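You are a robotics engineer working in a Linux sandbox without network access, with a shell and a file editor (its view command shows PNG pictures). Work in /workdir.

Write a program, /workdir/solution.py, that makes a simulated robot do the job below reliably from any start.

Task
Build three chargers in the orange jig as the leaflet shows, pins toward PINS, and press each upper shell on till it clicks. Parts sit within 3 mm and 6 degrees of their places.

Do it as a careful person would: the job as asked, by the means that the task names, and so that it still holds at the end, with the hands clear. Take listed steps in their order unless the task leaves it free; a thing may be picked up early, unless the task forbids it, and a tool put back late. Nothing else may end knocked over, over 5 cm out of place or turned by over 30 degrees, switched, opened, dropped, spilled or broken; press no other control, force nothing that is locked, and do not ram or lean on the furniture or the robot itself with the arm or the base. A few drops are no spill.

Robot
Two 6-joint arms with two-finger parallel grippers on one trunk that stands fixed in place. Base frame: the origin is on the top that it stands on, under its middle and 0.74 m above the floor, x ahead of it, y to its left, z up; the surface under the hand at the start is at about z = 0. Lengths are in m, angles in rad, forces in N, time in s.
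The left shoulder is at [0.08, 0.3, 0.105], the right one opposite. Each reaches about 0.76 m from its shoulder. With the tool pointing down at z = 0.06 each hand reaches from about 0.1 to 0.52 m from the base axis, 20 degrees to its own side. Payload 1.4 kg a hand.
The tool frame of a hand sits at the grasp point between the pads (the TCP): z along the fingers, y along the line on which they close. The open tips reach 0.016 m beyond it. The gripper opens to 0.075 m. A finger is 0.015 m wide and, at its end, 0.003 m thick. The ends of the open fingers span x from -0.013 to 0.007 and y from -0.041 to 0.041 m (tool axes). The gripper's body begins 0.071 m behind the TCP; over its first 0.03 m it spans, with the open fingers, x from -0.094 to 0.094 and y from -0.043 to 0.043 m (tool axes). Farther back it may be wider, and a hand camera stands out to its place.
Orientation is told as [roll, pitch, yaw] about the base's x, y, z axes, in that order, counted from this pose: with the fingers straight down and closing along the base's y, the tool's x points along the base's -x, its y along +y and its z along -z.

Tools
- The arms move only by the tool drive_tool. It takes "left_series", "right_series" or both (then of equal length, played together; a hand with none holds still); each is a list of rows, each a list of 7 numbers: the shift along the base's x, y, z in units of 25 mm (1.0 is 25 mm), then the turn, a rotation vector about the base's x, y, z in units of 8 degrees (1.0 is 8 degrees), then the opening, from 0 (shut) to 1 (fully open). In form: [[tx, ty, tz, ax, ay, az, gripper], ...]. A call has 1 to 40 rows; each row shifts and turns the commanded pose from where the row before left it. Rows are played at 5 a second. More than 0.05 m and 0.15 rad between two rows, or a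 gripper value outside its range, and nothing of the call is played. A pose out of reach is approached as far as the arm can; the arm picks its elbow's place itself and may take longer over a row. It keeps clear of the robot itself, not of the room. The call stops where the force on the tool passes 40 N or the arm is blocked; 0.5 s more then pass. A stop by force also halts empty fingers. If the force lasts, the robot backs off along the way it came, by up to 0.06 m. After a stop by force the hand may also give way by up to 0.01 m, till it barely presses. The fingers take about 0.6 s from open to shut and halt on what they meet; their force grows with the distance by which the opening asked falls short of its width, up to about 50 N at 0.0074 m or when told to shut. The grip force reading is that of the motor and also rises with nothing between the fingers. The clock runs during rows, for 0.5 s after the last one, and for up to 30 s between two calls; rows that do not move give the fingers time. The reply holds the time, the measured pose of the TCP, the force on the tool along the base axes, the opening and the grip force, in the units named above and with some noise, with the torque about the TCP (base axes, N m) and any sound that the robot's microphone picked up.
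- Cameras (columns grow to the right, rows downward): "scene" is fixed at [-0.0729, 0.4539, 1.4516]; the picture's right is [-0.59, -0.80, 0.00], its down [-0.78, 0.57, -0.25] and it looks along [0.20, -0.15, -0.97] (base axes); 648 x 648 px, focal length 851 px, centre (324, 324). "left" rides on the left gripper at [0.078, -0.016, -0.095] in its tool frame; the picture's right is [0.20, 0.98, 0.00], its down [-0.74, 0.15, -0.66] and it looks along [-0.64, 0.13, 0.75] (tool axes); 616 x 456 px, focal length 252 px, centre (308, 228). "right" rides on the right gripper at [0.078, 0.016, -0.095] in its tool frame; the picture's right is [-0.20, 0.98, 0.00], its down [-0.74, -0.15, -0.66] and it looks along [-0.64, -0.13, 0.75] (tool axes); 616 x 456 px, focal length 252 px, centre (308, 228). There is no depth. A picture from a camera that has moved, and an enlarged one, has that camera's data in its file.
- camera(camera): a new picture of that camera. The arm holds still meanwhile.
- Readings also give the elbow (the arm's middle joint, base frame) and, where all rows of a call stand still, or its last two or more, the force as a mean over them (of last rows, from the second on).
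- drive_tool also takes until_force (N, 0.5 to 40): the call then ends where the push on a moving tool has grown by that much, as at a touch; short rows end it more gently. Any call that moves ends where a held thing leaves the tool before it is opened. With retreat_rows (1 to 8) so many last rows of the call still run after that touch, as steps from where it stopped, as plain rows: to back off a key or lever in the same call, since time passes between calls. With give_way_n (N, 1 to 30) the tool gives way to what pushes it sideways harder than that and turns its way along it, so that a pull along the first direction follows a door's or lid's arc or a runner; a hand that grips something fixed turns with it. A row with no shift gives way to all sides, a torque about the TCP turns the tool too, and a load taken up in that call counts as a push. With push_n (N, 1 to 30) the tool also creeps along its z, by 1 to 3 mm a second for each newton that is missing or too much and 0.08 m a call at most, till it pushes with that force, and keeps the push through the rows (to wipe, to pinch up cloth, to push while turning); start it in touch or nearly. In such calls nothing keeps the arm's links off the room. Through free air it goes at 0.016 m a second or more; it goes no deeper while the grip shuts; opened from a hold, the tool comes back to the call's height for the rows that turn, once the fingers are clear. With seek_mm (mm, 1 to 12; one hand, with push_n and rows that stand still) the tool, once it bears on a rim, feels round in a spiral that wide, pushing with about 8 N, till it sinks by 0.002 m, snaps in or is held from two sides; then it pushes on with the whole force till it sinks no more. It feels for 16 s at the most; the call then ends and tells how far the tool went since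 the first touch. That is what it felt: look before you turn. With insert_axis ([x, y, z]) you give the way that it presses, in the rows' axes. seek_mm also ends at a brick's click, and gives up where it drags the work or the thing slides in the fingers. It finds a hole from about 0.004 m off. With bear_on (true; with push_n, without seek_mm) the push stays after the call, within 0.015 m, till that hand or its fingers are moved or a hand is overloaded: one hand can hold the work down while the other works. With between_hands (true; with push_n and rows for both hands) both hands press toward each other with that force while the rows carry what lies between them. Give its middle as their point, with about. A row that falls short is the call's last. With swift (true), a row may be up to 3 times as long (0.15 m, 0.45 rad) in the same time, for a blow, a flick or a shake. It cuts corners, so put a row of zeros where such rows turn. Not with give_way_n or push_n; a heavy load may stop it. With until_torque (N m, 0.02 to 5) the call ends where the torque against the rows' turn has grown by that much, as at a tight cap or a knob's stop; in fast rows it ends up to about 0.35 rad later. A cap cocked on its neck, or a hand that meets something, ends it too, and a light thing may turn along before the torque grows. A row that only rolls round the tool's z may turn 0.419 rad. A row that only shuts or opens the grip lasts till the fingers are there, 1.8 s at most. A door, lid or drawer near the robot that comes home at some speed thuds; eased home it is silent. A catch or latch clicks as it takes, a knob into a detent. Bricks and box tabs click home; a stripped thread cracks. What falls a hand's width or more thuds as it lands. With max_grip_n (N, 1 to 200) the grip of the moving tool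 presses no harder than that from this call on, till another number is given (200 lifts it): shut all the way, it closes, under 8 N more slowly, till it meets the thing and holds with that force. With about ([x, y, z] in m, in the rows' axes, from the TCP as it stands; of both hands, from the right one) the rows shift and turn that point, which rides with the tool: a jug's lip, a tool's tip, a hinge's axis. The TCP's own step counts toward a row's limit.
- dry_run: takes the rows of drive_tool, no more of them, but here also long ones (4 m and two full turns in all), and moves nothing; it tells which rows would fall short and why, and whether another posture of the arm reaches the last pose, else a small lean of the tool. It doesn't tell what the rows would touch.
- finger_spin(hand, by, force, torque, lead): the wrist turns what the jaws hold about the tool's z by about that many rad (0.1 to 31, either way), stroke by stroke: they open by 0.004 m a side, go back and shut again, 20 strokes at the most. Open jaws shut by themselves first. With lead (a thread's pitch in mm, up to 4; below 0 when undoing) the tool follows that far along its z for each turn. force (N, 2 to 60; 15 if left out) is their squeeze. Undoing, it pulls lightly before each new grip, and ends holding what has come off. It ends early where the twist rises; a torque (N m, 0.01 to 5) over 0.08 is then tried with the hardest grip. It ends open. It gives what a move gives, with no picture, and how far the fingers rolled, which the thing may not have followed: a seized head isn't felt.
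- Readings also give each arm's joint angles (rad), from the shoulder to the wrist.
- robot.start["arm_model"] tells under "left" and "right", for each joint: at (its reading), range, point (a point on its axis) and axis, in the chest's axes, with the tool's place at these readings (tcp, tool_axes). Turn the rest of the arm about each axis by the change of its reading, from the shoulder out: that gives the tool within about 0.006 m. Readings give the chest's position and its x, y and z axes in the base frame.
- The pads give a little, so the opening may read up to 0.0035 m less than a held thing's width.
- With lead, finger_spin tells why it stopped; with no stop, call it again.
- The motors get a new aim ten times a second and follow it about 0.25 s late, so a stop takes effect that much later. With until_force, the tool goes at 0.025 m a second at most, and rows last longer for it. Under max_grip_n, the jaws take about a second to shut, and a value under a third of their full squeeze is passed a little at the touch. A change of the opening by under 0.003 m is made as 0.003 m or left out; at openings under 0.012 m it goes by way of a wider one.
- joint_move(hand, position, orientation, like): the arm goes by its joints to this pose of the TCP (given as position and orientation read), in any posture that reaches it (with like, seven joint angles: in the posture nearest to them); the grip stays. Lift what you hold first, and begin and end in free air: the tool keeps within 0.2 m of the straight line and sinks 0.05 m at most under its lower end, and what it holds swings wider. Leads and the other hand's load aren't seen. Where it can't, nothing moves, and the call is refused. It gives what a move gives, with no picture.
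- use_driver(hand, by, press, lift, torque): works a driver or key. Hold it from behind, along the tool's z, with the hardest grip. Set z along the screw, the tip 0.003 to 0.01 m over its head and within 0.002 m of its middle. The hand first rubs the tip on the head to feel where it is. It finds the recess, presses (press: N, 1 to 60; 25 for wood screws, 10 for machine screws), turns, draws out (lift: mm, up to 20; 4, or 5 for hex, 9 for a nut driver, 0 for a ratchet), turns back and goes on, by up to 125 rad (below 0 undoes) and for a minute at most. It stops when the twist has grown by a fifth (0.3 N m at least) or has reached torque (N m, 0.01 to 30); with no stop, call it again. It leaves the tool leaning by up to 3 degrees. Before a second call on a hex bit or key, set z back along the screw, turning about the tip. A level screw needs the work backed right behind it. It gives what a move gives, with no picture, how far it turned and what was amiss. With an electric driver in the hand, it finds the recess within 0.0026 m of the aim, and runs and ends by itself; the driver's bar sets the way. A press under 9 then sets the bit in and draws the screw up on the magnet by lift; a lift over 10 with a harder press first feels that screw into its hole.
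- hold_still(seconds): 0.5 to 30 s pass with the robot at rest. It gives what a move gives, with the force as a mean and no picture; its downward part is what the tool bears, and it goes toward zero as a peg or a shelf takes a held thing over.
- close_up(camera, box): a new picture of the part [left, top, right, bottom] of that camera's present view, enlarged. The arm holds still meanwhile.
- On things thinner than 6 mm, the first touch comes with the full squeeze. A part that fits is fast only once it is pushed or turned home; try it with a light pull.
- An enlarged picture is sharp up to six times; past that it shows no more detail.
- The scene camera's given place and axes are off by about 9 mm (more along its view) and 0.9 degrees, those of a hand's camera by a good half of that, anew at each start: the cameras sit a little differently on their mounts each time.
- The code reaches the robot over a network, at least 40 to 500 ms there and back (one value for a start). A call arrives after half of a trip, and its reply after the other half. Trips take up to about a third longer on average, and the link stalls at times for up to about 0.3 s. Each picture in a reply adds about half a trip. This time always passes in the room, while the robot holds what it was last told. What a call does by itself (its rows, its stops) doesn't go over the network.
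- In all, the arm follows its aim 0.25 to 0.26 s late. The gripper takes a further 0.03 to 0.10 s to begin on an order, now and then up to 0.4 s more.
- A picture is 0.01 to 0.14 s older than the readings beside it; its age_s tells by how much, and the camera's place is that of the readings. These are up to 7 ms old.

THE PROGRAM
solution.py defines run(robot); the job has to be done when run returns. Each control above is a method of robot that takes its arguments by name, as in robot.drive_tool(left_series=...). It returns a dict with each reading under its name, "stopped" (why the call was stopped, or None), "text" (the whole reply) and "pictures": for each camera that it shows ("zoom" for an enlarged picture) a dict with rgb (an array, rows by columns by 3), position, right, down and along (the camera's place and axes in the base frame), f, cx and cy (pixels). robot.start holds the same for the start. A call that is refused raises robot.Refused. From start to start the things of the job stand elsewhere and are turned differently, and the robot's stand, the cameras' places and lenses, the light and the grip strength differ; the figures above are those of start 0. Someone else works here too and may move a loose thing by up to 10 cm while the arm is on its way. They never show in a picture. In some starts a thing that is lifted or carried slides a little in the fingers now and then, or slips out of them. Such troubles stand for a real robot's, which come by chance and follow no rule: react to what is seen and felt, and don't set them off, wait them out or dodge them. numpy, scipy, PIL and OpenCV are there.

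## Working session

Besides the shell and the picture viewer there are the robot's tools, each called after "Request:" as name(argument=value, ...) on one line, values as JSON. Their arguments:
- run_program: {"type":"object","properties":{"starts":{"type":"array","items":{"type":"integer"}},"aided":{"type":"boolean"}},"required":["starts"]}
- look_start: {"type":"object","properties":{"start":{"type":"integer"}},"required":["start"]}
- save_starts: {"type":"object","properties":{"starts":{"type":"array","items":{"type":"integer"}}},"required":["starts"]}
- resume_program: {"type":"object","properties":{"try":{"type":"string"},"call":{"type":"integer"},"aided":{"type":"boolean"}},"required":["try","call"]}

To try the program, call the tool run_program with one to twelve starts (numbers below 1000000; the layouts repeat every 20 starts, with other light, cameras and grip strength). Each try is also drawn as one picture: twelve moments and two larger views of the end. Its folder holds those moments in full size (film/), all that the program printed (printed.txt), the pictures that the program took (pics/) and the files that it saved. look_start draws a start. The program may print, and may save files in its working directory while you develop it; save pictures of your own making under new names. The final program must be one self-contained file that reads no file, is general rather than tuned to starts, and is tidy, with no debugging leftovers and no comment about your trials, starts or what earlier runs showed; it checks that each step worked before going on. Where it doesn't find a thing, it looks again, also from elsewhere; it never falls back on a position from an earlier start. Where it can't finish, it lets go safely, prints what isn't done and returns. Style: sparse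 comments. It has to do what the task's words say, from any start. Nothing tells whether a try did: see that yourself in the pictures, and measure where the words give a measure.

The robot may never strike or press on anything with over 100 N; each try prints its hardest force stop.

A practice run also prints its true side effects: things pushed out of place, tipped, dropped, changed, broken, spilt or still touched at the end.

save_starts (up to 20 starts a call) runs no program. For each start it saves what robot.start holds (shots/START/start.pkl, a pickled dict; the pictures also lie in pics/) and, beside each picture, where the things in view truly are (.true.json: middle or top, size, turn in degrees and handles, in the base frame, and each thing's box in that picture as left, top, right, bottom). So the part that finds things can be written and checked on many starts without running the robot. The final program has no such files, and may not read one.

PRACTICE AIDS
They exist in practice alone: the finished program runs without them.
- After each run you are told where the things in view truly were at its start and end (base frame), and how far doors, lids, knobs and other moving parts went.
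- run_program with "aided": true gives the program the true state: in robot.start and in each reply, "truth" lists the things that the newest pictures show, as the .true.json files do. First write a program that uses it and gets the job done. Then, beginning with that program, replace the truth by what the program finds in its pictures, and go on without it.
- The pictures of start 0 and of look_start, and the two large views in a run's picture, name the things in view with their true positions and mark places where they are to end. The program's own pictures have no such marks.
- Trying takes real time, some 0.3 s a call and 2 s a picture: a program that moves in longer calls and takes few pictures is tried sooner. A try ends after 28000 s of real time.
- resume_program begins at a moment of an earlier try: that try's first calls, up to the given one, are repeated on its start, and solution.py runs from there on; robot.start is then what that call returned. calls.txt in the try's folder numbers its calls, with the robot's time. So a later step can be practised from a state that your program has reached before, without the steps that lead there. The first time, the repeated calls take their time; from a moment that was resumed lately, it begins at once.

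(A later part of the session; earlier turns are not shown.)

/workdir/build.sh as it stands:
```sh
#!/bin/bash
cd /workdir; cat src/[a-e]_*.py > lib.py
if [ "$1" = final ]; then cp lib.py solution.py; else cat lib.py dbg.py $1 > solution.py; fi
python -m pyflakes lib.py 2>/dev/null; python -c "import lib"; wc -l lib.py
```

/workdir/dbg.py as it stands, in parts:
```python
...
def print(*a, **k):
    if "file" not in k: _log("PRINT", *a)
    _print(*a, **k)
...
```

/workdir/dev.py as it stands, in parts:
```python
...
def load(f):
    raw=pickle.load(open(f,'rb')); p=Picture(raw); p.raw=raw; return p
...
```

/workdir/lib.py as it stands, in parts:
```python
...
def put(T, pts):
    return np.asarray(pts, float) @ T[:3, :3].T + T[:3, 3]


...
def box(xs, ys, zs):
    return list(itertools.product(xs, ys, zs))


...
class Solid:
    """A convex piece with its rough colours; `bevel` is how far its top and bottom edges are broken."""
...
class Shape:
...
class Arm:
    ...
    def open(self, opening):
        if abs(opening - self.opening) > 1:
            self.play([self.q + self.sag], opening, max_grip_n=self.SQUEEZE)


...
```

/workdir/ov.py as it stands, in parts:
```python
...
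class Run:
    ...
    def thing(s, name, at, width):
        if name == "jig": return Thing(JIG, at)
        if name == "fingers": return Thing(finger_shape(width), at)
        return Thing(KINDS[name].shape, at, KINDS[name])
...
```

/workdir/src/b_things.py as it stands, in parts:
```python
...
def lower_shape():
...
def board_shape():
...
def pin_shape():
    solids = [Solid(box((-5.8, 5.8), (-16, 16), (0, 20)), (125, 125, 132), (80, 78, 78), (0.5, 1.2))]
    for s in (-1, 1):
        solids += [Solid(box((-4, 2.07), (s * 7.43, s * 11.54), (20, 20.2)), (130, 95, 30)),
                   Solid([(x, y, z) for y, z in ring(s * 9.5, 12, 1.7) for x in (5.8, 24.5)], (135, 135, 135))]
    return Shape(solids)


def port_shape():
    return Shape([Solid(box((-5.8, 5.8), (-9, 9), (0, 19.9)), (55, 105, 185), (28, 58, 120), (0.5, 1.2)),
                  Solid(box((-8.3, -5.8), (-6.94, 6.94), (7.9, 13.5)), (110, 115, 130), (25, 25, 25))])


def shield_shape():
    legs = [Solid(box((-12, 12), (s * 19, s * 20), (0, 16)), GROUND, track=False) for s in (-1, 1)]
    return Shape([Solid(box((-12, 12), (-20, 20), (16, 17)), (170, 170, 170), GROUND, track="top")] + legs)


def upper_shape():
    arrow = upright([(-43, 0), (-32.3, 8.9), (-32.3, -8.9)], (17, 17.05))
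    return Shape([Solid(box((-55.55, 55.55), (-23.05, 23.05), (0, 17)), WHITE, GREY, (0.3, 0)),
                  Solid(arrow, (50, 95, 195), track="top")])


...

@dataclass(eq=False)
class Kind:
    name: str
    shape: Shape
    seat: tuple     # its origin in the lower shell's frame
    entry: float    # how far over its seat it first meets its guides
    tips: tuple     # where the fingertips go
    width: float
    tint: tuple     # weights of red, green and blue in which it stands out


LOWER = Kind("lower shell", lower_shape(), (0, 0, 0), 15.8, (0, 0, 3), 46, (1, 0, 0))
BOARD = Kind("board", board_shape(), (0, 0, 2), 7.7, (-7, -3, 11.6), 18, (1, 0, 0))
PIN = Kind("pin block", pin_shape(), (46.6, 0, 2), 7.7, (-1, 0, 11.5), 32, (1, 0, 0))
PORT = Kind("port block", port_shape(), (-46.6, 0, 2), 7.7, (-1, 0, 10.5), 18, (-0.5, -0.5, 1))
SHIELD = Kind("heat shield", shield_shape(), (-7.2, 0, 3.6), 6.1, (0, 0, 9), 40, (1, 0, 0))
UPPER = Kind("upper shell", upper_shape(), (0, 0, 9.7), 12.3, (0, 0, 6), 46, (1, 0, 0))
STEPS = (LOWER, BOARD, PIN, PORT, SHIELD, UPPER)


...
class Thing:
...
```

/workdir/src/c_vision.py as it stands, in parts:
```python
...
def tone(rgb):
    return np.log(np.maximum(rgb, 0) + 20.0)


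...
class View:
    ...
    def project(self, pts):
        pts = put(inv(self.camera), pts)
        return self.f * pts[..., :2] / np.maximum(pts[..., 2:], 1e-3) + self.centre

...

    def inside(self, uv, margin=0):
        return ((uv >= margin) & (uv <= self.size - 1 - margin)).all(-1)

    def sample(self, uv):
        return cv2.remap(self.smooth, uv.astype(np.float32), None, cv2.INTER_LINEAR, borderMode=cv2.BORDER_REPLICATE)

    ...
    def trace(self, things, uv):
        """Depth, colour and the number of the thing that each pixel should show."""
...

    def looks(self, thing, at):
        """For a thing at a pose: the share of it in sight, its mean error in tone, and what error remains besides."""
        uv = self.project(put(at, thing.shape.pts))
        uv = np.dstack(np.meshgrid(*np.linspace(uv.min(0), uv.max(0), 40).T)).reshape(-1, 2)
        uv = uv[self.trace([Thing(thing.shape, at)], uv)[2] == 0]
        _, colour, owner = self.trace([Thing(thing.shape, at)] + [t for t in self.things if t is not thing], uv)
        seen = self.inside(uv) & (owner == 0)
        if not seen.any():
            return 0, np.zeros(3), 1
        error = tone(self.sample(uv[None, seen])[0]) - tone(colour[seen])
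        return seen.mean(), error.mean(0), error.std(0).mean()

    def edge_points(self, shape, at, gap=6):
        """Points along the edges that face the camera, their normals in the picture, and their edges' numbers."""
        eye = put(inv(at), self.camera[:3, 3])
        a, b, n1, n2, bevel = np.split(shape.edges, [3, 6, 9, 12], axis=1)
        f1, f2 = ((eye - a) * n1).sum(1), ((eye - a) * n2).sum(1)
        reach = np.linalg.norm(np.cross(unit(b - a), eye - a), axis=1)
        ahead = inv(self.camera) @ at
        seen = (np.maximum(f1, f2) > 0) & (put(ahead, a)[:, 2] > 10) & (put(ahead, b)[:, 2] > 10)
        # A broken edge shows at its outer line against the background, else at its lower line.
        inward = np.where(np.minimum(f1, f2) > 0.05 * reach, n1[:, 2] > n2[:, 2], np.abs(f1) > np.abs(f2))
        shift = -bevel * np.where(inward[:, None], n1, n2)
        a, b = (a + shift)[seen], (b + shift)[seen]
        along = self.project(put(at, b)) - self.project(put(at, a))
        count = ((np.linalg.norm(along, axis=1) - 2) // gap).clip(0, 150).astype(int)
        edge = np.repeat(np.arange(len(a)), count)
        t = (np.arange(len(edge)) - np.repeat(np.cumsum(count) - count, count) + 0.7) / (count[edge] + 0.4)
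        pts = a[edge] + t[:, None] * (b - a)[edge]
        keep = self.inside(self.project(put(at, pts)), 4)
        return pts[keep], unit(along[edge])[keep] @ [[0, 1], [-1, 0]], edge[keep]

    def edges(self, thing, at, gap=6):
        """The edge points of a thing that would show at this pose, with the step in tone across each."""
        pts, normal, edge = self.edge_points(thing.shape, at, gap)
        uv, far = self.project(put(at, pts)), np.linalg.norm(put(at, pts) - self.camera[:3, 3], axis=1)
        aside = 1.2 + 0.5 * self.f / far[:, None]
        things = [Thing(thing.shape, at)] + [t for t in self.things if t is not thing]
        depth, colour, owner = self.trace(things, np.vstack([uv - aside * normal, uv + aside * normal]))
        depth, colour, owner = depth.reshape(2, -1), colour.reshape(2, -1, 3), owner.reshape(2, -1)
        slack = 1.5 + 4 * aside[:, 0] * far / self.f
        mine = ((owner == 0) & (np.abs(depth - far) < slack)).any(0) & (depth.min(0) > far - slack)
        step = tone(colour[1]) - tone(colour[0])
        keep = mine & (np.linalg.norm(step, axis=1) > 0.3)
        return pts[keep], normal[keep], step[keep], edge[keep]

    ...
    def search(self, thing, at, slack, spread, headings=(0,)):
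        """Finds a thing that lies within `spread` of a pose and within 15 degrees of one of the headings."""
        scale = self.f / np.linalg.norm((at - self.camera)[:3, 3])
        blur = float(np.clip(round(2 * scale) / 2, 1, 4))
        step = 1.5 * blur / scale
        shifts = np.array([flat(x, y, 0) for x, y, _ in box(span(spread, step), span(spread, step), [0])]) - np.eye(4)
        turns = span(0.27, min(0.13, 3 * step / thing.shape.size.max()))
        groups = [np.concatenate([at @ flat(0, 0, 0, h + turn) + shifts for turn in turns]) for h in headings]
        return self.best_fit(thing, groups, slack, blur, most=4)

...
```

View /workdir/start0/pics/000_scene.png

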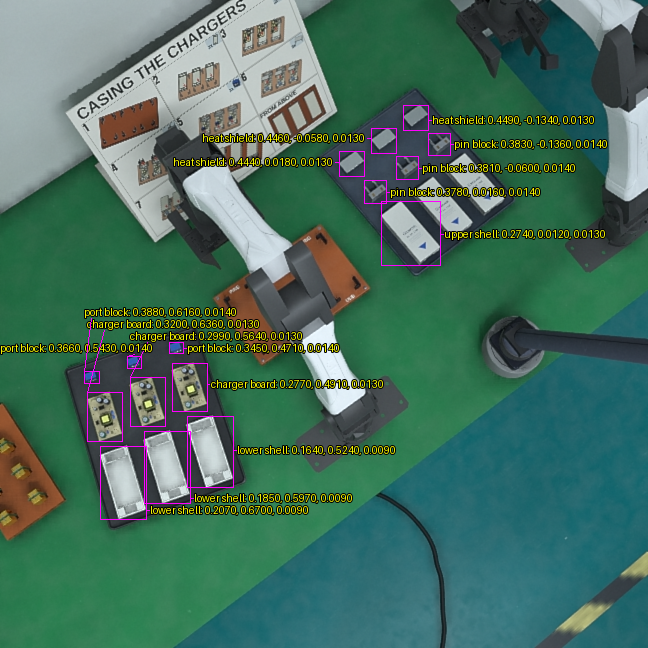

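View /workdir/tmp/ov.png

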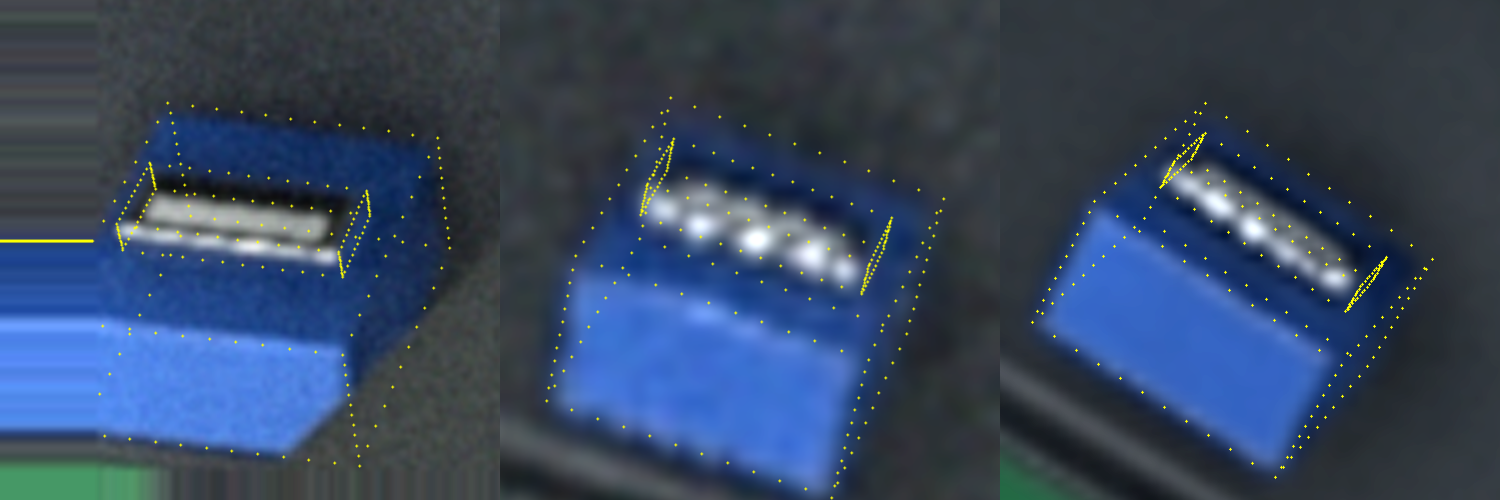

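```bash
cd /workdir && ls -t tmp | head -30; ls pics | head; ls old; cat runs/013_start27/calls.txt | head -5; grep -n "pin block" runs/013_start29/log.txt | head -40 | cut -c1-220
```

```text
ov.png
s1.txt
s2.txt
a.png
layouts.pkl
b.png
sh2.py
sh.py
fi2.pkl
id.pkl
fi.pkl
bo.pkl
small.pkl
lo.pkl
jig.pkl
c.png
leaf.png
sc2.png
sc3.png
sc1.png
sc0.png
kin.py
vis.py
1 4.0 s drive_tool
2 8.1 s drive_tool
3 12.1 s drive_tool
4 12.2 s close_up
5 16.3 s drive_tool
586: 355    652 STOCK pin block 3 
587: 355    653     best #25 pin block 0.66/33 at [375.33 426.99   4.89] d -8.3 4.8 0.9 -8 -1 2095
588: 355    653     best #25 pin block 0.37/20 at [385.2  163.45   2.06] d 8.8 -1.1 -1.9 -12 -11 -1112
589: 355    653     best #25 pin block 0.53/33 at [382.   366.11   2.91] d -4.5 1.3 -1.1 -10 -2 -1917
590: 355    653     best #25 pin block 0.72/20 at [415.25 431.66   1.22] d 5.8 -2.2 -2.8 10 8 -1906
591: 355    653     best #25 pin block 0.46/21 at [395.86 370.26   3.94] d 2.2 6.5 -0.1 4 -5 373
592: 355    653     best #25 pin block 0.69/32 at [362.35 354.56   3.41] d 7.0 0.8 -0.6 16 21 2071
593: 355    653     best #25 pin block 0.36/66 at [268.94 158.43   5.94] d -4.0 -2.3 1.9 -0 7 -1755
594: 355    653     best #25 pin block 0.67/33 at [373.13 424.94   7.08] d -8.1 -4.0 3.1 -18 7 2020
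595: 355    653     best #25 pin block 0.67/31 at [354.69 273.51  -0.92] d 10.6 -9.4 -4.9 43 32 1374
596: 355    653     best #25 pin block 0.52/34 at [255.77 470.01   2.15] d -9.9 -3.3 -1.9 1 -3 -85
597: 355    653     best #25 pin block 0.54/34 at [310.35 365.97  11.89] d -6.2 -3.9 7.9 -32 -30 1551
598: 355    653     best #25 pin block 0.61/23 at [329.2  286.24   3.75] d -7.9 9.4 -0.2 -14 -1 -211
599: 355    654     best #25 pin block 0.60/54 at [290.51 282.07  16.66] d -7.7 -6.4 12.7 -40 -40 1415
600: 355    654     best #25 pin block 0.39/10 at [319.78 568.37   8.83] d 2.3 -10.1 4.8 -3 8 1536
601: 355    654     best #25 pin block 0.39/21 at [300.46 582.54   0.5 ] d 8.9 3.8 -3.5 -27 -2 285
602: 355    654     best #25 pin block 0.56/24 at [332.47 436.35  -1.98] d 2.6 -7.5 -6.0 33 37 1409
603: 355    654     best #25 pin block 0.57/49 at [221.7  376.72  -3.82] d -6.2 -2.4 -7.8 -14 -3 -212
604: 355    654     best #25 pin block 0.58/41 at [243.   469.17   5.9 ] d 3.9 8.0 1.9 13 8 -1764
605: 355    654     best #25 pin block 0.61/47 at [230.2  396.74   8.05] d -5.5 -4.0 4.0 14 -2 -1763
606: 355    654     best #25 pin block 0.59/8 at [532.15 183.08   4.36] d -2.9 3.0 0.4 5 2 183
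608: 357    660     best #357 pin block 0.00/0 at [362.4  161.67   4.  ] d -5.3 -3.5 0.0 -0 -0 -1571
609: 357    660     best #357 pin block 0.48/9 at [662.91 234.78   5.46] d 13.4 -8.0 1.5 2 13 2947
610: 357    660     best #357 pin block 0.64/22 at [578.58 172.77   8.3 ] d -2.4 -0.9 4.3 -7 -37 -3127
611: 357    660     best #357 pin block 0.87/22 at [568.53 155.87   5.89] d -2.6 1.3 1.9 8 -5 1708
612: 357    660     best #357 pin block 0.64/16 at [572.88 147.32   3.77] d 11.2 11.5 -0.2 4 -24 2931
613: 357    660     best #357 pin block 0.50/26 at [340.81 138.54   4.78] d -4.6 -2.2 0.8 -10 -31 -2743
614: 357    661     best #357 pin block 0.49/25 at [613.05 142.28   4.73] d 3.6 -6.3 0.7 12 -8 -1159
615: 357    661     best #357 pin block 0.50/25 at [600.09 128.07   6.84] d 3.0 -0.1 2.8 6 59 3059
616: 357    661     best #357 pin block 0.45/24 at [590.86 110.27   5.07] d 5.0 1.4 1.1 -5 11 -3140
617: 357    661     best #357 pin block 0.27/26 at [375.3  154.11   3.9 ] d -6.9 10.7 -0.1 -5 13 2575
618: 357    661     best #357 pin block 0.44/18 at [373.33 149.26   1.32] d 3.1 7.3 -2.7 -4 6 -3054
619: 357    661     best #357 pin block 0.66/23 at [346.43 148.12   1.58] d 8.9 -5.6 -2.4 -22 -26 -3069
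620: 357    661     best #357 pin block 0.52/25 at [612.59 142.59   5.25] d 5.1 8.0 1.2 15 -10 -1162
623: 360    669     best #360 pin block 0.47/19 at [ 444.34 -280.02    5.21] d -6.5 4.2 1.2 -0 5 3086
624: 360    669     best #360 pin block 0.49/11 at [ 424.38 -206.18    8.93] d -1.4 4.8 4.9 -1 6 385
625: 360    669     best #360 pin block 0.57/7 at [364.94  39.08   3.84] d -7.3 11.5 -0.2 -1 1 1831
626: 360    669     best #360 pin block 0.95/21 at [ 376.11 -308.5     3.04] d -11.5 -0.7 -1.0 -1 0 346
627: 360    669     best #360 pin block 0.88/25 at [ 349.6  -236.36    4.18] d -6.3 -0.9 0.2 -5 -2 315
628: 360    669     best #360 pin block 0.00/0 at [309.34 -31.54   4.  ] d 8.3 -2.1 0.0 0 0 2224
```

```bash
cd /workdir && for d in runs/013*; do echo $d $(grep "fingers" $d/log.txt | grep best | awk '{print $6}' | tr '\n' ' '); done; grep -h "TEXT" runs/01*/log.txt | cut -c13-260 | sed 's/[0-9.]\+/N/g' | sort | uniq -c | sort -rn | head -12; python - <<'E'
import pickle, numpy as np
L=pickle.load(open('tmp/layouts.pkl','rb'))
for k in range(20):
    l=L[k]; print(k, np.round(l['jig'],0), sorted({(p['name'][:5], int(round((p['yaw']+90)/5)*5)) for p in l['parts'] if p['name'][:5] in ('lower','upper')}))
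E
```

```text
runs/013_start27 0.98/154 0.88/149 0.98/153 0.93/150 0.89/152 0.96/149
runs/013_start28 0.89/135 0.90/178 0.88/134 0.95/137 0.87/186 0.96/134
runs/013_start29 0.95/156 0.88/162 0.93/159 0.96/155 0.97/144 0.97/152
runs/013_start30 0.96/157 0.94/145 0.95/158 0.95/147 0.91/143 0.94/151
runs/013_start45 0.91/148 0.82/153 0.93/154 0.96/160 0.84/166 0.94/158
runs/013_start46 0.90/155 0.87/156 0.90/154 0.96/150 0.93/183 0.95/134
     51   TEXT ["right hand out of reach, approached as far as the arm can: row N (row N: the arm would meet the robot's body; short by N m and N rad)"] None
     21   TEXT ['right hand out of reach, approached as far as the arm can: row N (row N: joint N at its end (N is at the shoulder); short by N m and N rad)'] None
      1   TEXT ['stops so far: N, the hardest at N N'] None
      1   TEXT ['stops so far: N, the hardest at N N', 'stopped in row N (left hand): the force on the tool passed its limit at N N (the readings are from after the stop); the commanded pose is now the measured one'] stopped in row N (left hand): the f
      1   TEXT ['stopped in row N (left hand): the held thing left the tool; the commanded pose is now the measured one'] stopped in row N (left hand): the held thing left the tool; the commanded pose is now the measured one
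      1   TEXT ['left hand out of reach, approached as far as the arm can: row N (row N: the arm would meet the other arm; short by N m and N rad)'] None
0 [309. 242.   0.] [('lower', -15), ('upper', 0)]
1 [294. 248.   2.] [('lower', 0), ('upper', -25)]
2 [318. 230.  -2.] [('lower', -5), ('upper', 0)]
3 [285. 248.   0.] [('lower', -15), ('upper', 20)]
4 [318.  89.  -2.] [('lower', -15), ('upper', -5)]
5 [306. -58.   2.] [('lower', -5), ('upper', 5)]
6 [303. 254.   2.] [('lower', -5), ('upper', -15)]
7 [297.  44.   0.] [('lower', 20), ('upper', -10)]
8 [300. 131.  -2.] [('lower', -10), ('upper', 5)]
9 [318.  41.  -2.] [('lower', -10), ('upper', 15)]
10 [306.  41.  -2.] [('lower', -5), ('upper', -15)]
11 [327. 251.   0.] [('lower', -10), ('upper', -10)]
12 [303. -70.  -2.] [('lower', 20), ('upper', 0)]
13 [294.  59.   0.] [('lower', 10), ('upper', 15)]
14 [315. 131.   0.] [('lower', -10), ('upper', 0)]
15 [303. 242.   2.] [('lower', 5), ('upper', -15)]
16 [276. 245.  -2.] [('lower', 30), ('upper', 5)]
17 [309. 101.   0.] [('lower', -15), ('upper', 5)]
18 [309.  23.  -2.] [('lower', 15), ('upper', -10)]
19 [312. -34.   2.] [('lower', -10), ('upper', 15)]
```

```bash
cd /workdir && grep -n -B1 -A2 "would meet\|at its end" runs/013*/log.txt | grep -v "best #\|fit #" | cut -c6-250 | head -30; grep -c "would meet\|at its end" runs/01[0-3]*/log.txt
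```

```text
013_start45/log.txt-125-  87    206    r move8 111111 at [ 75.7 -56.9  16.4] miss 0.3 1.4 0.4 6 -3 -2 | dq [ 2. -2.  0. -5.  1.  4.] sag [ 2. -0.  3. -6.  0.  4.] F [-0.8, -0.3, 2.4] w 62.6
013_start45/log.txt:126:  88    208   TEXT ['right hand out of reach, approached as far as the arm can: row 1 (row 1: joint 6 at its end (1 is at the shoulder); short by 0.004 m and 0.14 rad)'] None
013_start45/log.txt-127-  88    208    r move0 110111 at [ 75.7 -56.9  16.4] miss 81.9 -17.0 -1.5 -93 87 -2484 | dq [ -69.   -7.    0.  -61.  -93. 2421.] sag [ -2.  -2.   3. -11.  -4.   9.] F [0.6, -0.6, 2.8] w 62.6
013_start45/log.txt-128-  89    209    r move0 110111 at [ 76.9 -56.9  16.5] miss 80.7 -17.0 -1.6 -94 84 -2479 | dq [ -64.   -8.    2.  -63.  -92. 2421.] sag [ -7.  -5.   3. -15.  -9.  13.] F [-0.6, 1.3, 2.0] w 62.6

013_start45/log.txt-131-  91    211 PRINT the fingers didn't get down beside the lower shell; trying again
013_start45/log.txt:132:  92    212   TEXT ["right hand out of reach, approached as far as the arm can: row 2 (row 2: the arm would meet the robot's body; short by 0.004 m and 0.14 rad)"] None
013_start45/log.txt-133-  92    212    r open 58 -> 62.6 0.1
013_start45/log.txt-134-  92    212 STOPOVER lower shell[151.34  42.08   0.41] 
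013_start45/log.txt:135:  93    214   TEXT ["right hand out of reach, approached as far as the arm can: row 1 (row 1: the arm would meet the robot's body; short by 0.007 m and 0.105 rad)"] None
013_start45/log.txt:136:  94    215   TEXT ["right hand out of reach, approached as far as the arm can: row 1 (row 1: the arm would meet the robot's body; short by 0.005 m and 0.0 rad)"] None
013_start45/log.txt-137-  94    215    r move41 111111 at [ 73.7 -54.   16.9] miss 100.4 -373.5 120.2 39 -8 -322 | dq [-2173.  -155.  -352.   547.    -0. -1852.] sag [-20. -11.  -1. -20. -18.  18.] F [1.0, 0.2, 2.1] w 58.5
013_start45/log.txt:138:  95    219   TEXT ['left hand out of reach, approached as far as the arm can: row 22 (row 22: the arm would meet the other arm; short by 0.013 m and 0.052 rad)'] None
013_start45/log.txt-139-  95    219    l move24 111111 at [187.4  80.8 134.3] miss -40.0 -23.4 0.7 4 -3 -185 | dq [192.  19. -22.   5.   4.   7.] sag [ 3.  6. -5. -1.  1.  1.] F [-0.6, 1.6, -0.7] w 53.4
013_start45/log.txt-140-  97    223    l move3 111111 at [199.1 167.3 133.8] miss -40.9 -22.1 1.1 1 7 -169 | dq [237. -35.  23.  16.  -2.  68.] sag [ 8.  1. -1.  3.  1.  5.] F [0.8, -2.1, 2.3] w 53.4
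013_start45/log.txt-141-  99    228    l move15 111111 at [218.9 465.8 133.6] miss -41.5 -22.4 1.1 -6 0 -172 | dq [ -46. -157.  148.   16.  -12. -218.] sag [ 3. -3.  4.  8. -3.  1.] F [-1.1, -1.8, -0.9] w 53.4
013_start45/log.txt:142: 100    230   TEXT ["right hand out of reach, approached as far as the arm can: row 2 (row 2: the arm would meet the robot's body; short by 0.042 m and 0.035 rad)"] None
013_start45/log.txt-143- 101    231    r move30 111111 at [ 70.5 -50.4  18.3] miss 82.5 -94.4 118.1 110 136 1519 | dq [ -371.  -171.  -301.   402.   -45. -1897.] sag [-25. -15.  -6. -15. -22.  13.] F [4.2, -12.9, 17.5] w 57.8
013_start45/log.txt:144: 103    233   TEXT ["right hand out of reach, approached as far as the arm can: row 1 (row 1: the arm would meet the robot's body; short by 0.016 m and 0.14 rad)"] None
013_start45/log.txt:145: 104    234   TEXT ["right hand out of reach, approached as far as the arm can: row 2 (row 2: the arm would meet the robot's body; short by 0.015 m and 0.017 rad)"] None
013_start45/log.txt-146- 104    234    r move42 111111 at [ 69.1 -51.7  17. ] miss 103.8 -375.8 120.1 119 28 -323 | dq [-2232.  -213.  -281.   470.   -57. -1911.] sag [-29. -20. -10. -11. -27.   9.] F [6.8, -3.1, 15.1] w 58.1
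013_start45/log.txt-147- 105    240    l move25 111111 at [374.1  97.5 136.5] miss -35.7 -23.8 -1.6 0 -5 -177 | dq [118. -78. 123. -48.   1. -59.] sag [ 8. -8.  8.  3. -3. -4.] F [-5.1, 3.0, -2.2] w 53.4

013_start45/log.txt-149- 109    248    l move21 111111 at [215.5 459.7 131.6] miss -37.9 -16.4 3.2 4 -2 -147 | dq [ -50. -139.  120.   18.   -6. -197.] sag [  8. -17.  17.   3.  -6. -13.] F [1.7, 2.2, 1.4] w 53.4
013_start45/log.txt:150: 110    250   TEXT ["right hand out of reach, approached as far as the arm can: row 1 (row 1: the arm would meet the robot's body; short by 0.035 m and 0.035 rad)"] None
013_start45/log.txt:151: 111    251   TEXT ["right hand out of reach, approached as far as the arm can: row 2 (row 2: the arm would meet the robot's body; short by 0.007 m and 0.017 rad)"] None
013_start45/log.txt-152- 111    251    r move35 111111 at [ 69.9 -50.8  17.2] miss 295.3 -119.9 119.2 83 98 928 | dq [ -988.   463. -1054.   566.   -59. -1920.] sag [-34. -15. -15.  -6. -31.   4.] F [2.8, -4.4, 16.2] w 58.1
013_start45/log.txt-153- 112    253 PRINT no way was found to bring the lower shell within reach; trying again

013_start45/log.txt-155- 112    253 STOPOVER lower shell[151.34  42.08   0.41] 
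runs/010_start27/log.txt:0
runs/010_start28/log.txt:0
runs/010_start45/log.txt:0
runs/011_start27/log.txt:0
runs/011_start28/log.txt:0
runs/011_start45/log.txt:0
runs/011_start46/log.txt:0
runs/012_start27/log.txt:0
runs/012_start46/log.txt:0
runs/013_start27/log.txt:0
runs/013_start28/log.txt:0
runs/013_start29/log.txt:0
runs/013_start30/log.txt:0
runs/013_start45/log.txt:73
runs/013_start46/log.txt:0
```

```bash
cd /workdir && python - <<'E'
import re
p='src/b_things.py'; s=open(p).read()
a=s.index('def port_shape'); b=s.index('def shield_shape')
s=s[:a]+'''def port_shape():
    return Shape([Solid(box((-5.8, 5.8), (-9, 9), (0, 19.9)), (55, 105, 185), (28, 58, 120), (0.5, 1.2)),
                  Solid(box((-8.3, -5.8), (-6.94, 6.94), (7.9, 13.5)), (130, 135, 150), (20, 20, 20), track=False),
                  Solid(box((-8.35, -8), (-5.8, 5.8), (9.7, 13.5)), (135, 135, 135), track=False)])


'''+s[b:]
a=s.index('@dataclass(eq=False)\nclass Kind'); b=s.index('STEPS = (')
s=s[:a]+'''@dataclass(eq=False)
class Kind:
    name: str
    shape: Shape
    seat: tuple     # its origin in the lower shell's frame
    entry: float    # how far over its seat it first meets its guides
    tips: tuple     # where the fingertips go
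    width: float
    unlike: float   # how much a picture of it may differ from its rough colours
    tint: tuple = (1, 0, 0)


LOWER = Kind("lower shell", lower_shape(), (0, 0, 0), 15.8, (0, 0, 2), 46.3, 0.26)
BOARD = Kind("board", board_shape(), (0, 0, 2), 8, (-7, -3, 11.6), 17.8, 0.4)
PIN = Kind("pin block", pin_shape(), (46.6, 0, 2), 8, (-1, 0, 10), 32, 0.24)
PORT = Kind("port block", port_shape(), (-46.6, 0, 2), 8, (-1, 0, 10), 18, 0.35, (-0.5, -0.5, 1))
SHIELD = Kind("heat shield", shield_shape(), (-7.2, 0, 3.6), 6.4, (0, 0, 8.5), 40, 0.24)
UPPER = Kind("upper shell", upper_shape(), (0, 0, 10), 12, (0, 0, 3), 46.1, 0.2)
'''+s[b:]
open(p,'w').write(s)
E
./build.sh; python spot.py runs/013_start27 runs/013_start28 runs/013_start30 runs/013_start45 runs/013_start46 > tmp/s1.txt; grep "port block" tmp/s1.txt | cut -c13- | head -40
```

```text
1069 lib.py
 false rev 2.2 27:25  [334. 423.   1.] sh 0.67/6   vis 1.00 lum -0.11 rb +1.01 g +0.05 rest 0.29 | flip 0.43 0.39
 false rev 0.5 27:25  [345. 360.   6.] sh 0.62/11  vis 1.00 lum -0.17 rb +1.05 g +0.12 rest 0.42 | flip 0.45 0.29
 TRUE  rev 0.1 27:25  [400. 461.   5.] sh 0.67/6   vis 1.00 lum -0.13 rb +0.26 g -0.02 rest 0.29 | flip 0.00 0.26
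 TRUE  rev 3.1 27:25  [419. 389.   5.] sh 0.99/7   vis 1.00 lum -0.38 rb +0.50 g -0.02 rest 0.20 | flip 0.85 0.29
 TRUE  rev 0.6 27:25  [399. 461.   5.] sh 0.83/6   vis 1.00 lum -0.13 rb +0.31 g -0.02 rest 0.32 | flip 0.00 0.27
 TRUE  rev 3.1 27:25  [419. 389.   5.] sh 0.99/7   vis 1.00 lum -0.38 rb +0.50 g -0.02 rest 0.20 | flip 0.85 0.29
 TRUE  rev 3.0 27:25  [417. 389.   6.] sh 1.00/7   vis 1.00 lum -0.38 rb +0.52 g -0.01 rest 0.20 | flip 0.85 0.30
 TRUE  rev 0.2 27:25  [401. 461.   4.] sh 0.83/6   vis 1.00 lum -0.14 rb +0.27 g -0.02 rest 0.29 | flip 0.00 0.26
 false rev 0.9 28:25  [386. 470.   3.] sh 0.55/7   vis 1.00 lum -0.45 rb +0.89 g +0.03 rest 0.36 | flip 0.43 0.42
 false rev 0.7 28:25  [336. 488.   3.] sh 0.62/8   vis 1.00 lum -0.15 rb +0.80 g +0.08 rest 0.50 | flip 0.50 0.34
 false rev 1.7 28:25  [354. 456.   4.] sh 0.62/8   vis 1.00 lum -0.45 rb +0.93 g +0.04 rest 0.21 | flip 0.56 0.38
 false rev 0.7 28:25  [338. 325.   5.] sh 0.58/15  vis 1.00 lum -0.36 rb +0.99 g +0.11 rest 0.43 | flip 0.56 0.31
 TRUE  rev 3.1 28:25  [415. 324.   5.] sh 1.00/13  vis 1.00 lum -0.45 rb +0.36 g -0.01 rest 0.25 | flip 1.00 0.27
 TRUE  rev 3.1 28:25  [415. 323.   5.] sh 1.00/13  vis 1.00 lum -0.45 rb +0.36 g -0.01 rest 0.25 | flip 1.00 0.27
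 TRUE  rev 0.0 28:25  [415. 324.   5.] sh 1.00/13  vis 1.00 lum -0.50 rb +0.15 g -0.02 rest 0.27 | flip 1.00 0.25
 TRUE  rev 2.4 28:25  [417. 325.   3.] sh 0.68/13  vis 1.00 lum -0.45 rb +0.40 g -0.01 rest 0.28 | flip 0.62 0.34
 TRUE  rev 3.0 28:92  [418. 468.   7.] sh 0.91/11  vis 1.00 lum -0.17 rb +0.25 g -0.01 rest 0.20 | flip 0.75 0.28
 TRUE  rev 3.0 28:92  [410. 392.   8.] sh 1.00/8   vis 0.83 lum -0.17 rb +0.33 g -0.01 rest 0.23 | flip 0.83 0.27
 false rev 0.5 28:92  [352. 470.   2.] sh 0.84/9   vis 1.00 lum +0.03 rb +0.91 g +0.07 rest 0.36 | flip 0.62 0.39
 false rev 1.1 28:92  [324. 484.   6.] sh 0.58/12  vis 1.00 lum +0.18 rb +0.76 g +0.07 rest 0.49 | flip 0.53 0.34
 TRUE  rev 3.1 28:92  [401. 319.   8.] sh 1.00/13  vis 1.00 lum -0.25 rb +0.30 g -0.02 rest 0.25 | flip 0.83 0.23
 false rev 1.6 28:92  [339. 384.   8.] sh 0.62/13  vis 1.00 lum -0.09 rb +0.96 g +0.06 rest 0.28 | flip 0.53 0.37
 TRUE  rev 3.1 28:92  [401. 319.   8.] sh 1.00/13  vis 1.00 lum -0.25 rb +0.30 g -0.02 rest 0.25 | flip 0.83 0.23
 false rev 1.5 28:131 [369. 474.   4.] sh 0.64/11  vis 1.00 lum +0.11 rb +0.86 g +0.04 rest 0.40 | flip 0.44 0.31
 TRUE  rev 1.4 28:131 [414. 390.   4.] sh 0.67/6   vis 0.88 lum -0.36 rb +0.36 g -0.01 rest 0.23 | flip 0.56 0.38
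 false rev 1.4 28:131 [342. 469.   7.] sh 0.80/10  vis 1.00 lum +0.08 rb +0.88 g +0.11 rest 0.50 | flip 0.64 0.30
 false rev 0.4 28:131 [333. 312.   2.] sh 0.67/9   vis 1.00 lum -0.17 rb +0.86 g +0.07 rest 0.41 | flip 0.50 0.37
 false rev 1.0 30:25  [361. 398.   4.] sh 0.71/7   vis 1.00 lum -0.33 rb +0.93 g +0.03 rest 0.38 | flip 0.57 0.41
 false rev 2.7 30:25  [337. 388.   3.] sh 0.62/8   vis 1.00 lum -0.31 rb +0.98 g +0.05 rest 0.24 | flip 0.55 0.35
 false rev 0.8 30:25  [345. 259.   3.] sh 0.67/6   vis 0.59 lum -0.46 rb +0.77 g +0.03 rest 0.53 | flip 0.57 0.34
 false rev 0.8 30:25  [324. 323.   5.] sh 0.62/11  vis 1.00 lum -0.19 rb +0.98 g +0.10 rest 0.45 | flip 0.55 0.31
 false rev 0.2 30:25  [312. 252.   5.] sh 0.57/14  vis 1.00 lum -0.18 rb +1.00 g +0.12 rest 0.44 | flip 0.50 0.32
 TRUE  rev 3.0 30:25  [397. 324.   7.] sh 1.00/8   vis 1.00 lum -0.56 rb +0.43 g -0.02 rest 0.22 | flip 0.88 0.31
 TRUE  rev 3.1 30:234 [389. 252.   8.] sh 1.00/12  vis 1.00 lum -0.14 rb +0.34 g -0.02 rest 0.25 | flip 1.00 0.25
 TRUE  rev 3.1 30:234 [409. 399.   7.] sh 1.00/10  vis 0.96 lum -0.20 rb +0.30 g -0.01 rest 0.21 | flip 0.89 0.28
 TRUE  rev 3.0 30:234 [400. 325.   6.] sh 1.00/11  vis 1.00 lum -0.23 rb +0.34 g -0.01 rest 0.22 | flip 0.67 0.25
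 TRUE  rev 3.1 30:234 [398. 325.   8.] sh 1.00/10  vis 1.00 lum -0.23 rb +0.34 g -0.01 rest 0.22 | flip 1.00 0.26
 TRUE  rev 3.1 30:234 [389. 252.   8.] sh 1.00/12  vis 1.00 lum -0.13 rb +0.34 g -0.02 rest 0.25 | flip 1.00 0.25
 TRUE  rev 3.1 30:234 [389. 252.   8.] sh 1.00/12  vis 1.00 lum -0.13 rb +0.34 g -0.02 rest 0.25 | flip 1.00 0.25
 false rev 0.2 30:237 [ 360. -212.    5.] sh 0.63/11  vis 1.00 lum +0.05 rb +0.75 g +0.01 rest 0.35 | flip 0.54 0.15
```

```bash
cd /workdir && python - <<'E'
p='src/c_vision.py'; s=open(p).read()
a=s.index('    def looks('); b=s.index('    def edge_points(')
s=s[:a]+'''    def looks(self, thing, at):
        """For a thing at a pose: the share of it in sight, its mean error in tone, and what error remains besides."""
        uv = self.project(put(at, thing.shape.pts))
        uv = np.dstack(np.meshgrid(*np.linspace(uv.min(0), uv.max(0), 40).T))
        whole = self.trace([Thing(thing.shape, at)], uv.reshape(-1, 2))[2] == 0
        _, colour, owner = self.trace(self.with_thing(thing, at), uv.reshape(-1, 2))
        seen = self.inside(uv) & (owner == 0).reshape(40, 40)
        if not seen.any():
            return 0, np.zeros(3), 1
        soft = lambda rgb: cv2.GaussianBlur(rgb * seen[..., None], (0, 0), 2.5)[seen]
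        weight = soft(np.ones((40, 40, 3)))
        error = tone(soft(self.sample(uv)) / weight) - tone(soft(colour.reshape(40, 40, 3)) / weight)
        return seen.sum() / whole.sum(), error.mean(0), error.std(0).mean()

    def with_thing(self, thing, at):
        return [Thing(thing.shape, at)] + [t for t in self.things if t is not thing]

'''+s[b:]
s=s.replace('''        things = [Thing(thing.shape, at)] + [t for t in self.things if t is not thing]
        depth, colour, owner = self.trace(things, np.vstack([uv - aside * normal, uv + aside * normal]))
''','''        sides = np.vstack([uv - aside * normal, uv + aside * normal])
        depth, colour, owner = self.trace(self.with_thing(thing, at), sides)
''')
open(p,'w').write(s)
E
./build.sh; python spot.py runs/013_start27 runs/013_start28 runs/013_start29 runs/013_start30 runs/013_start45 runs/013_start46 > tmp/s1.txt
cat > tmp/sum.py <<'E'
import re, numpy as np, sys
np.set_printoptions(precision=2, suppress=True, linewidth=200)
R={}
for l in open('tmp/s1.txt'):
    m=re.search(r'(TRUE|false) +rev ([\d.]+).* sh ([\d.]+)/(\d+) +vis ([\d.]+) lum (\S+) rb (\S+) g (\S+) rest (\S+) \| flip (\S+) (\S+)',l)
    R.setdefault(l[:12],[]).append([m[1]=='TRUE']+[float(x) for x in m.groups()[1:]])
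q=lambda v: np.percentile(v,[0,10,50,90,100]) if len(v) else None
for k,r in R.items():
    r=np.array(r); ok,rev,sh,n,vis,lum,rb,g,rest,fsh,frest=r.T
    good=(sh>=0.78)&(n>=7)&(vis>0.6)
    t=good&(ok>0)&((rev<0.4)|(rev>2.75)); f=good&(ok==0)
    a=np.where(rev<0.4,rest,frest)[t]; b=np.where(rev<0.4,frest,rest)[t]
    print(k,t.sum(),'rest',q(a),'ratio',q(b/a),'\n    lum',q(lum[t]),'rb',q(rb[t]),'\n    false',f.sum(),q(np.minimum(rest,frest)[f]),'lum',q(lum[f]),'rb',q(rb[f]))
E
python tmp/sum.py
```

```text
1074 lib.py
lower shell  24 rest [0.05 0.06 0.07 0.09 0.1 ] ratio [0.86 1.   1.15 1.29 1.4 ] 
    lum [-0.25 -0.23 -0.11 -0.02  0.04] rb [-0.1  -0.1  -0.06 -0.03 -0.03] 
    false 0 None lum None rb None
board        25 rest [0.08 0.09 0.11 0.13 0.14] ratio [1.55 1.61 1.92 2.29 2.56] 
    lum [-0.63 -0.58 -0.37 -0.1  -0.07] rb [-0.23 -0.21 -0.17 -0.11 -0.09] 
    false 2 [0.17 0.18 0.21 0.23 0.24] lum [0.17 0.18 0.21 0.24 0.25] rb [-0.31 -0.29 -0.22 -0.15 -0.13]
pin block    9 rest [0.09 0.09 0.1  0.11 0.11] ratio [1.82 1.88 2.09 2.33 2.33] 
    lum [-0.31 -0.31 -0.22 -0.07 -0.07] rb [-0.17 -0.17 -0.15 -0.14 -0.14] 
    false 5 [0.19 0.21 0.25 0.26 0.26] lum [-0.35 -0.28 -0.14  0.14  0.16] rb [-0.1  -0.07 -0.03  0.15  0.24]
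port block   32 rest [0.08 0.08 0.11 0.16 0.19] ratio [0.93 1.   1.48 2.   2.12] 
    lum [-0.55 -0.42 -0.22 -0.02  0.01] rb [0.1  0.2  0.34 0.42 0.52] 
    false 3 [0.22 0.22 0.24 0.25 0.25] lum [0.04 0.04 0.06 0.2  0.24] rb [0.85 0.86 0.9  0.91 0.91]
heat shield  3 rest [0.05 0.05 0.06 0.07 0.07] ratio [1. 1. 1. 1. 1.] 
    lum [-0.23 -0.21 -0.15 -0.12 -0.11] rb [-0.1  -0.1  -0.1  -0.09 -0.09] 
    false 34 [0.09 0.17 0.23 0.35 0.41] lum [-0.72 -0.67 -0.52 -0.27 -0.15] rb [-0.1  -0.01  0.11  0.21  0.59]
upper shell  2 rest [0.05 0.05 0.05 0.05 0.05] ratio [1.   1.02 1.1  1.18 1.2 ] 
    lum [-0.19 -0.17 -0.07  0.04  0.06] rb [-0.1  -0.1  -0.09 -0.08 -0.08] 
    false 17 [0.04 0.04 0.08 0.14 0.19] lum [-0.72 -0.53 -0.37 -0.15 -0.01] rb [-0.11 -0.09 -0.06 -0.02  0.01]
```

```bash
cd /workdir && python - <<'E'
p='src/c_vision.py'; s=open(p).read()
s=s.replace('''        uv = self.project(put(at, thing.shape.pts))
        uv = np.dstack(np.meshgrid(*np.linspace(uv.min(0), uv.max(0), 40).T))
''','''        uv = self.project(put(at, thing.shape.pts))
        blur = 1.3 * self.scale(at) * 40 / np.ptp(uv, axis=0)
        uv = np.dstack(np.meshgrid(*np.linspace(uv.min(0), uv.max(0), 40).T))
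''').replace("(0, 0), 2.5)[seen]","(0, 0), blur[0], sigmaY=blur[1])[seen]")
s=s.replace('''    def inside(self''','''    def scale(self, at):
        return self.f / np.linalg.norm((at - self.camera)[:3, 3])

    def inside(self''').replace('''        scale = self.f / np.linalg.norm((at - self.camera)[:3, 3])
        blur = float(np.clip(round(2 * scale) / 2, 1, 4))
        step = 1.5 * blur / scale
''','''        blur = float(np.clip(round(2 * self.scale(at)) / 2, 1, 4))
        step = 1.5 * blur / self.scale(at)
''')
open(p,'w').write(s)
E
./build.sh; python spot.py runs/013_start27 runs/013_start28 runs/013_start29 runs/013_start30 runs/013_start45 runs/013_start46 > tmp/s1.txt; python tmp/sum.py; grep "upper shell" tmp/s1.txt | awk '{split($0,a,"sh "); if (substr(a[2],1,4)+0>=0.78) print}' | cut -c13- | sort -u -k4,5 | head -20
```

```text
1077 lib.py
lower shell  24 rest [0.11 0.12 0.15 0.18 0.18] ratio [1.17 1.19 1.24 1.33 1.33] 
    lum [-0.26 -0.23 -0.12 -0.03  0.04] rb [-0.1  -0.1  -0.06 -0.03 -0.03] 
    false 0 None lum None rb None
board        25 rest [0.18 0.2  0.22 0.23 0.23] ratio [1.64 1.74 1.95 2.14 2.28] 
    lum [-0.62 -0.57 -0.37 -0.09 -0.06] rb [-0.21 -0.2  -0.16 -0.1  -0.08] 
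    false 2 [0.34 0.35 0.38 0.4  0.41] lum [0.2  0.21 0.24 0.28 0.29] rb [-0.29 -0.27 -0.2  -0.13 -0.11]
pin block    9 rest [0.11 0.11 0.12 0.13 0.13] ratio [1.83 1.83 2.08 2.09 2.09] 
    lum [-0.31 -0.31 -0.22 -0.07 -0.07] rb [-0.17 -0.17 -0.16 -0.14 -0.14] 
    false 5 [0.24 0.26 0.31 0.38 0.4 ] lum [-0.37 -0.3  -0.15  0.11  0.12] rb [-0.11 -0.08 -0.04  0.14  0.24]
port block   32 rest [0.1  0.11 0.14 0.17 0.21] ratio [0.9  0.95 1.38 1.9  2.  ] 
    lum [-0.55 -0.44 -0.22 -0.02  0.  ] rb [0.11 0.2  0.34 0.42 0.52] 
    false 3 [0.25 0.25 0.27 0.33 0.35] lum [0.04 0.04 0.06 0.19 0.22] rb [0.87 0.88 0.9  0.91 0.91]
heat shield  3 rest [0.06 0.06 0.08 0.1  0.1 ] ratio [1.   1.   1.   1.13 1.17] 
    lum [-0.23 -0.22 -0.16 -0.12 -0.11] rb [-0.1  -0.1  -0.1  -0.09 -0.09] 
    false 34 [0.18 0.24 0.3  0.42 0.49] lum [-0.74 -0.68 -0.52 -0.27 -0.16] rb [-0.1   0.    0.11  0.21  0.6 ]
upper shell  2 rest [0.08 0.09 0.11 0.14 0.15] ratio [1.2  1.24 1.41 1.58 1.62] 
    lum [-0.21 -0.18 -0.08  0.03  0.06] rb [-0.1  -0.1  -0.09 -0.08 -0.08] 
    false 17 [0.07 0.08 0.18 0.29 0.44] lum [-0.77 -0.56 -0.37 -0.16 -0.01] rb [-0.1  -0.09 -0.06 -0.02  0.  ]
 false rev 2.7 27:25  [240. 337.   1.] sh 0.94/70  vis 1.00 lum -0.35 rb -0.02 g +0.01 rest 0.16 | flip 0.88 0.19
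 false rev 3.1 28:131 [305. 213.   3.] sh 0.94/66  vis 0.91 lum -0.47 rb -0.08 g +0.01 rest 0.20 | flip 0.85 0.22
 false rev 3.0 28:25  [231. 342.  -1.] sh 0.91/74  vis 1.00 lum -0.42 rb -0.09 g +0.01 rest 0.20 | flip 0.87 0.22
 false rev 2.7 29:25  [261. 303.  -5.] sh 0.92/70  vis 1.00 lum -0.37 rb -0.02 g +0.01 rest 0.17 | flip 0.86 0.18
 false rev 0.0 29:360 [ 286. -339.    4.] sh 0.97/76  vis 0.95 lum -0.14 rb -0.10 g +0.01 rest 0.11 | flip 0.99 0.16
 false rev 2.9 29:360 [306. -26.   5.] sh 0.83/54  vis 0.85 lum -0.69 rb -0.02 g +0.03 rest 0.44 | flip 0.61 0.44
 false rev 0.0 30:237 [ 248. -259.    1.] sh 1.00/65  vis 1.00 lum -0.17 rb -0.08 g +0.00 rest 0.08 | flip 0.91 0.14
 false rev 2.9 30:237 [288. -49.  -0.] sh 0.89/51  vis 0.76 lum -0.77 rb -0.00 g +0.03 rest 0.43 | flip 0.83 0.44
 false rev 0.2 30:25  [205. 272.  -0.] sh 0.96/58  vis 0.70 lum -0.47 rb -0.06 g +0.01 rest 0.15 | flip 0.90 0.16
 false rev 3.0 30:25  [215. 347.  -1.] sh 0.91/73  vis 1.00 lum -0.47 rb -0.06 g +0.01 rest 0.19 | flip 0.88 0.21
 false rev 3.0 45:24  [249. 177.  -0.] sh 0.81/60  vis 0.96 lum -0.22 rb -0.04 g +0.02 rest 0.19 | flip 0.75 0.21
 false rev 3.0 45:24  [253. 251.   0.] sh 0.80/63  vis 1.00 lum -0.29 rb -0.04 g +0.02 rest 0.16 | flip 0.74 0.18
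 false rev 3.0 46:25  [228. 453.   1.] sh 0.91/77  vis 1.00 lum -0.17 rb -0.07 g +0.01 rest 0.18 | flip 0.87 0.19
 false rev 0.3 46:25  [318. 345.   0.] sh 0.95/43  vis 0.23 lum -1.04 rb +0.56 g -0.03 rest 0.25 | flip 0.89 0.25
```

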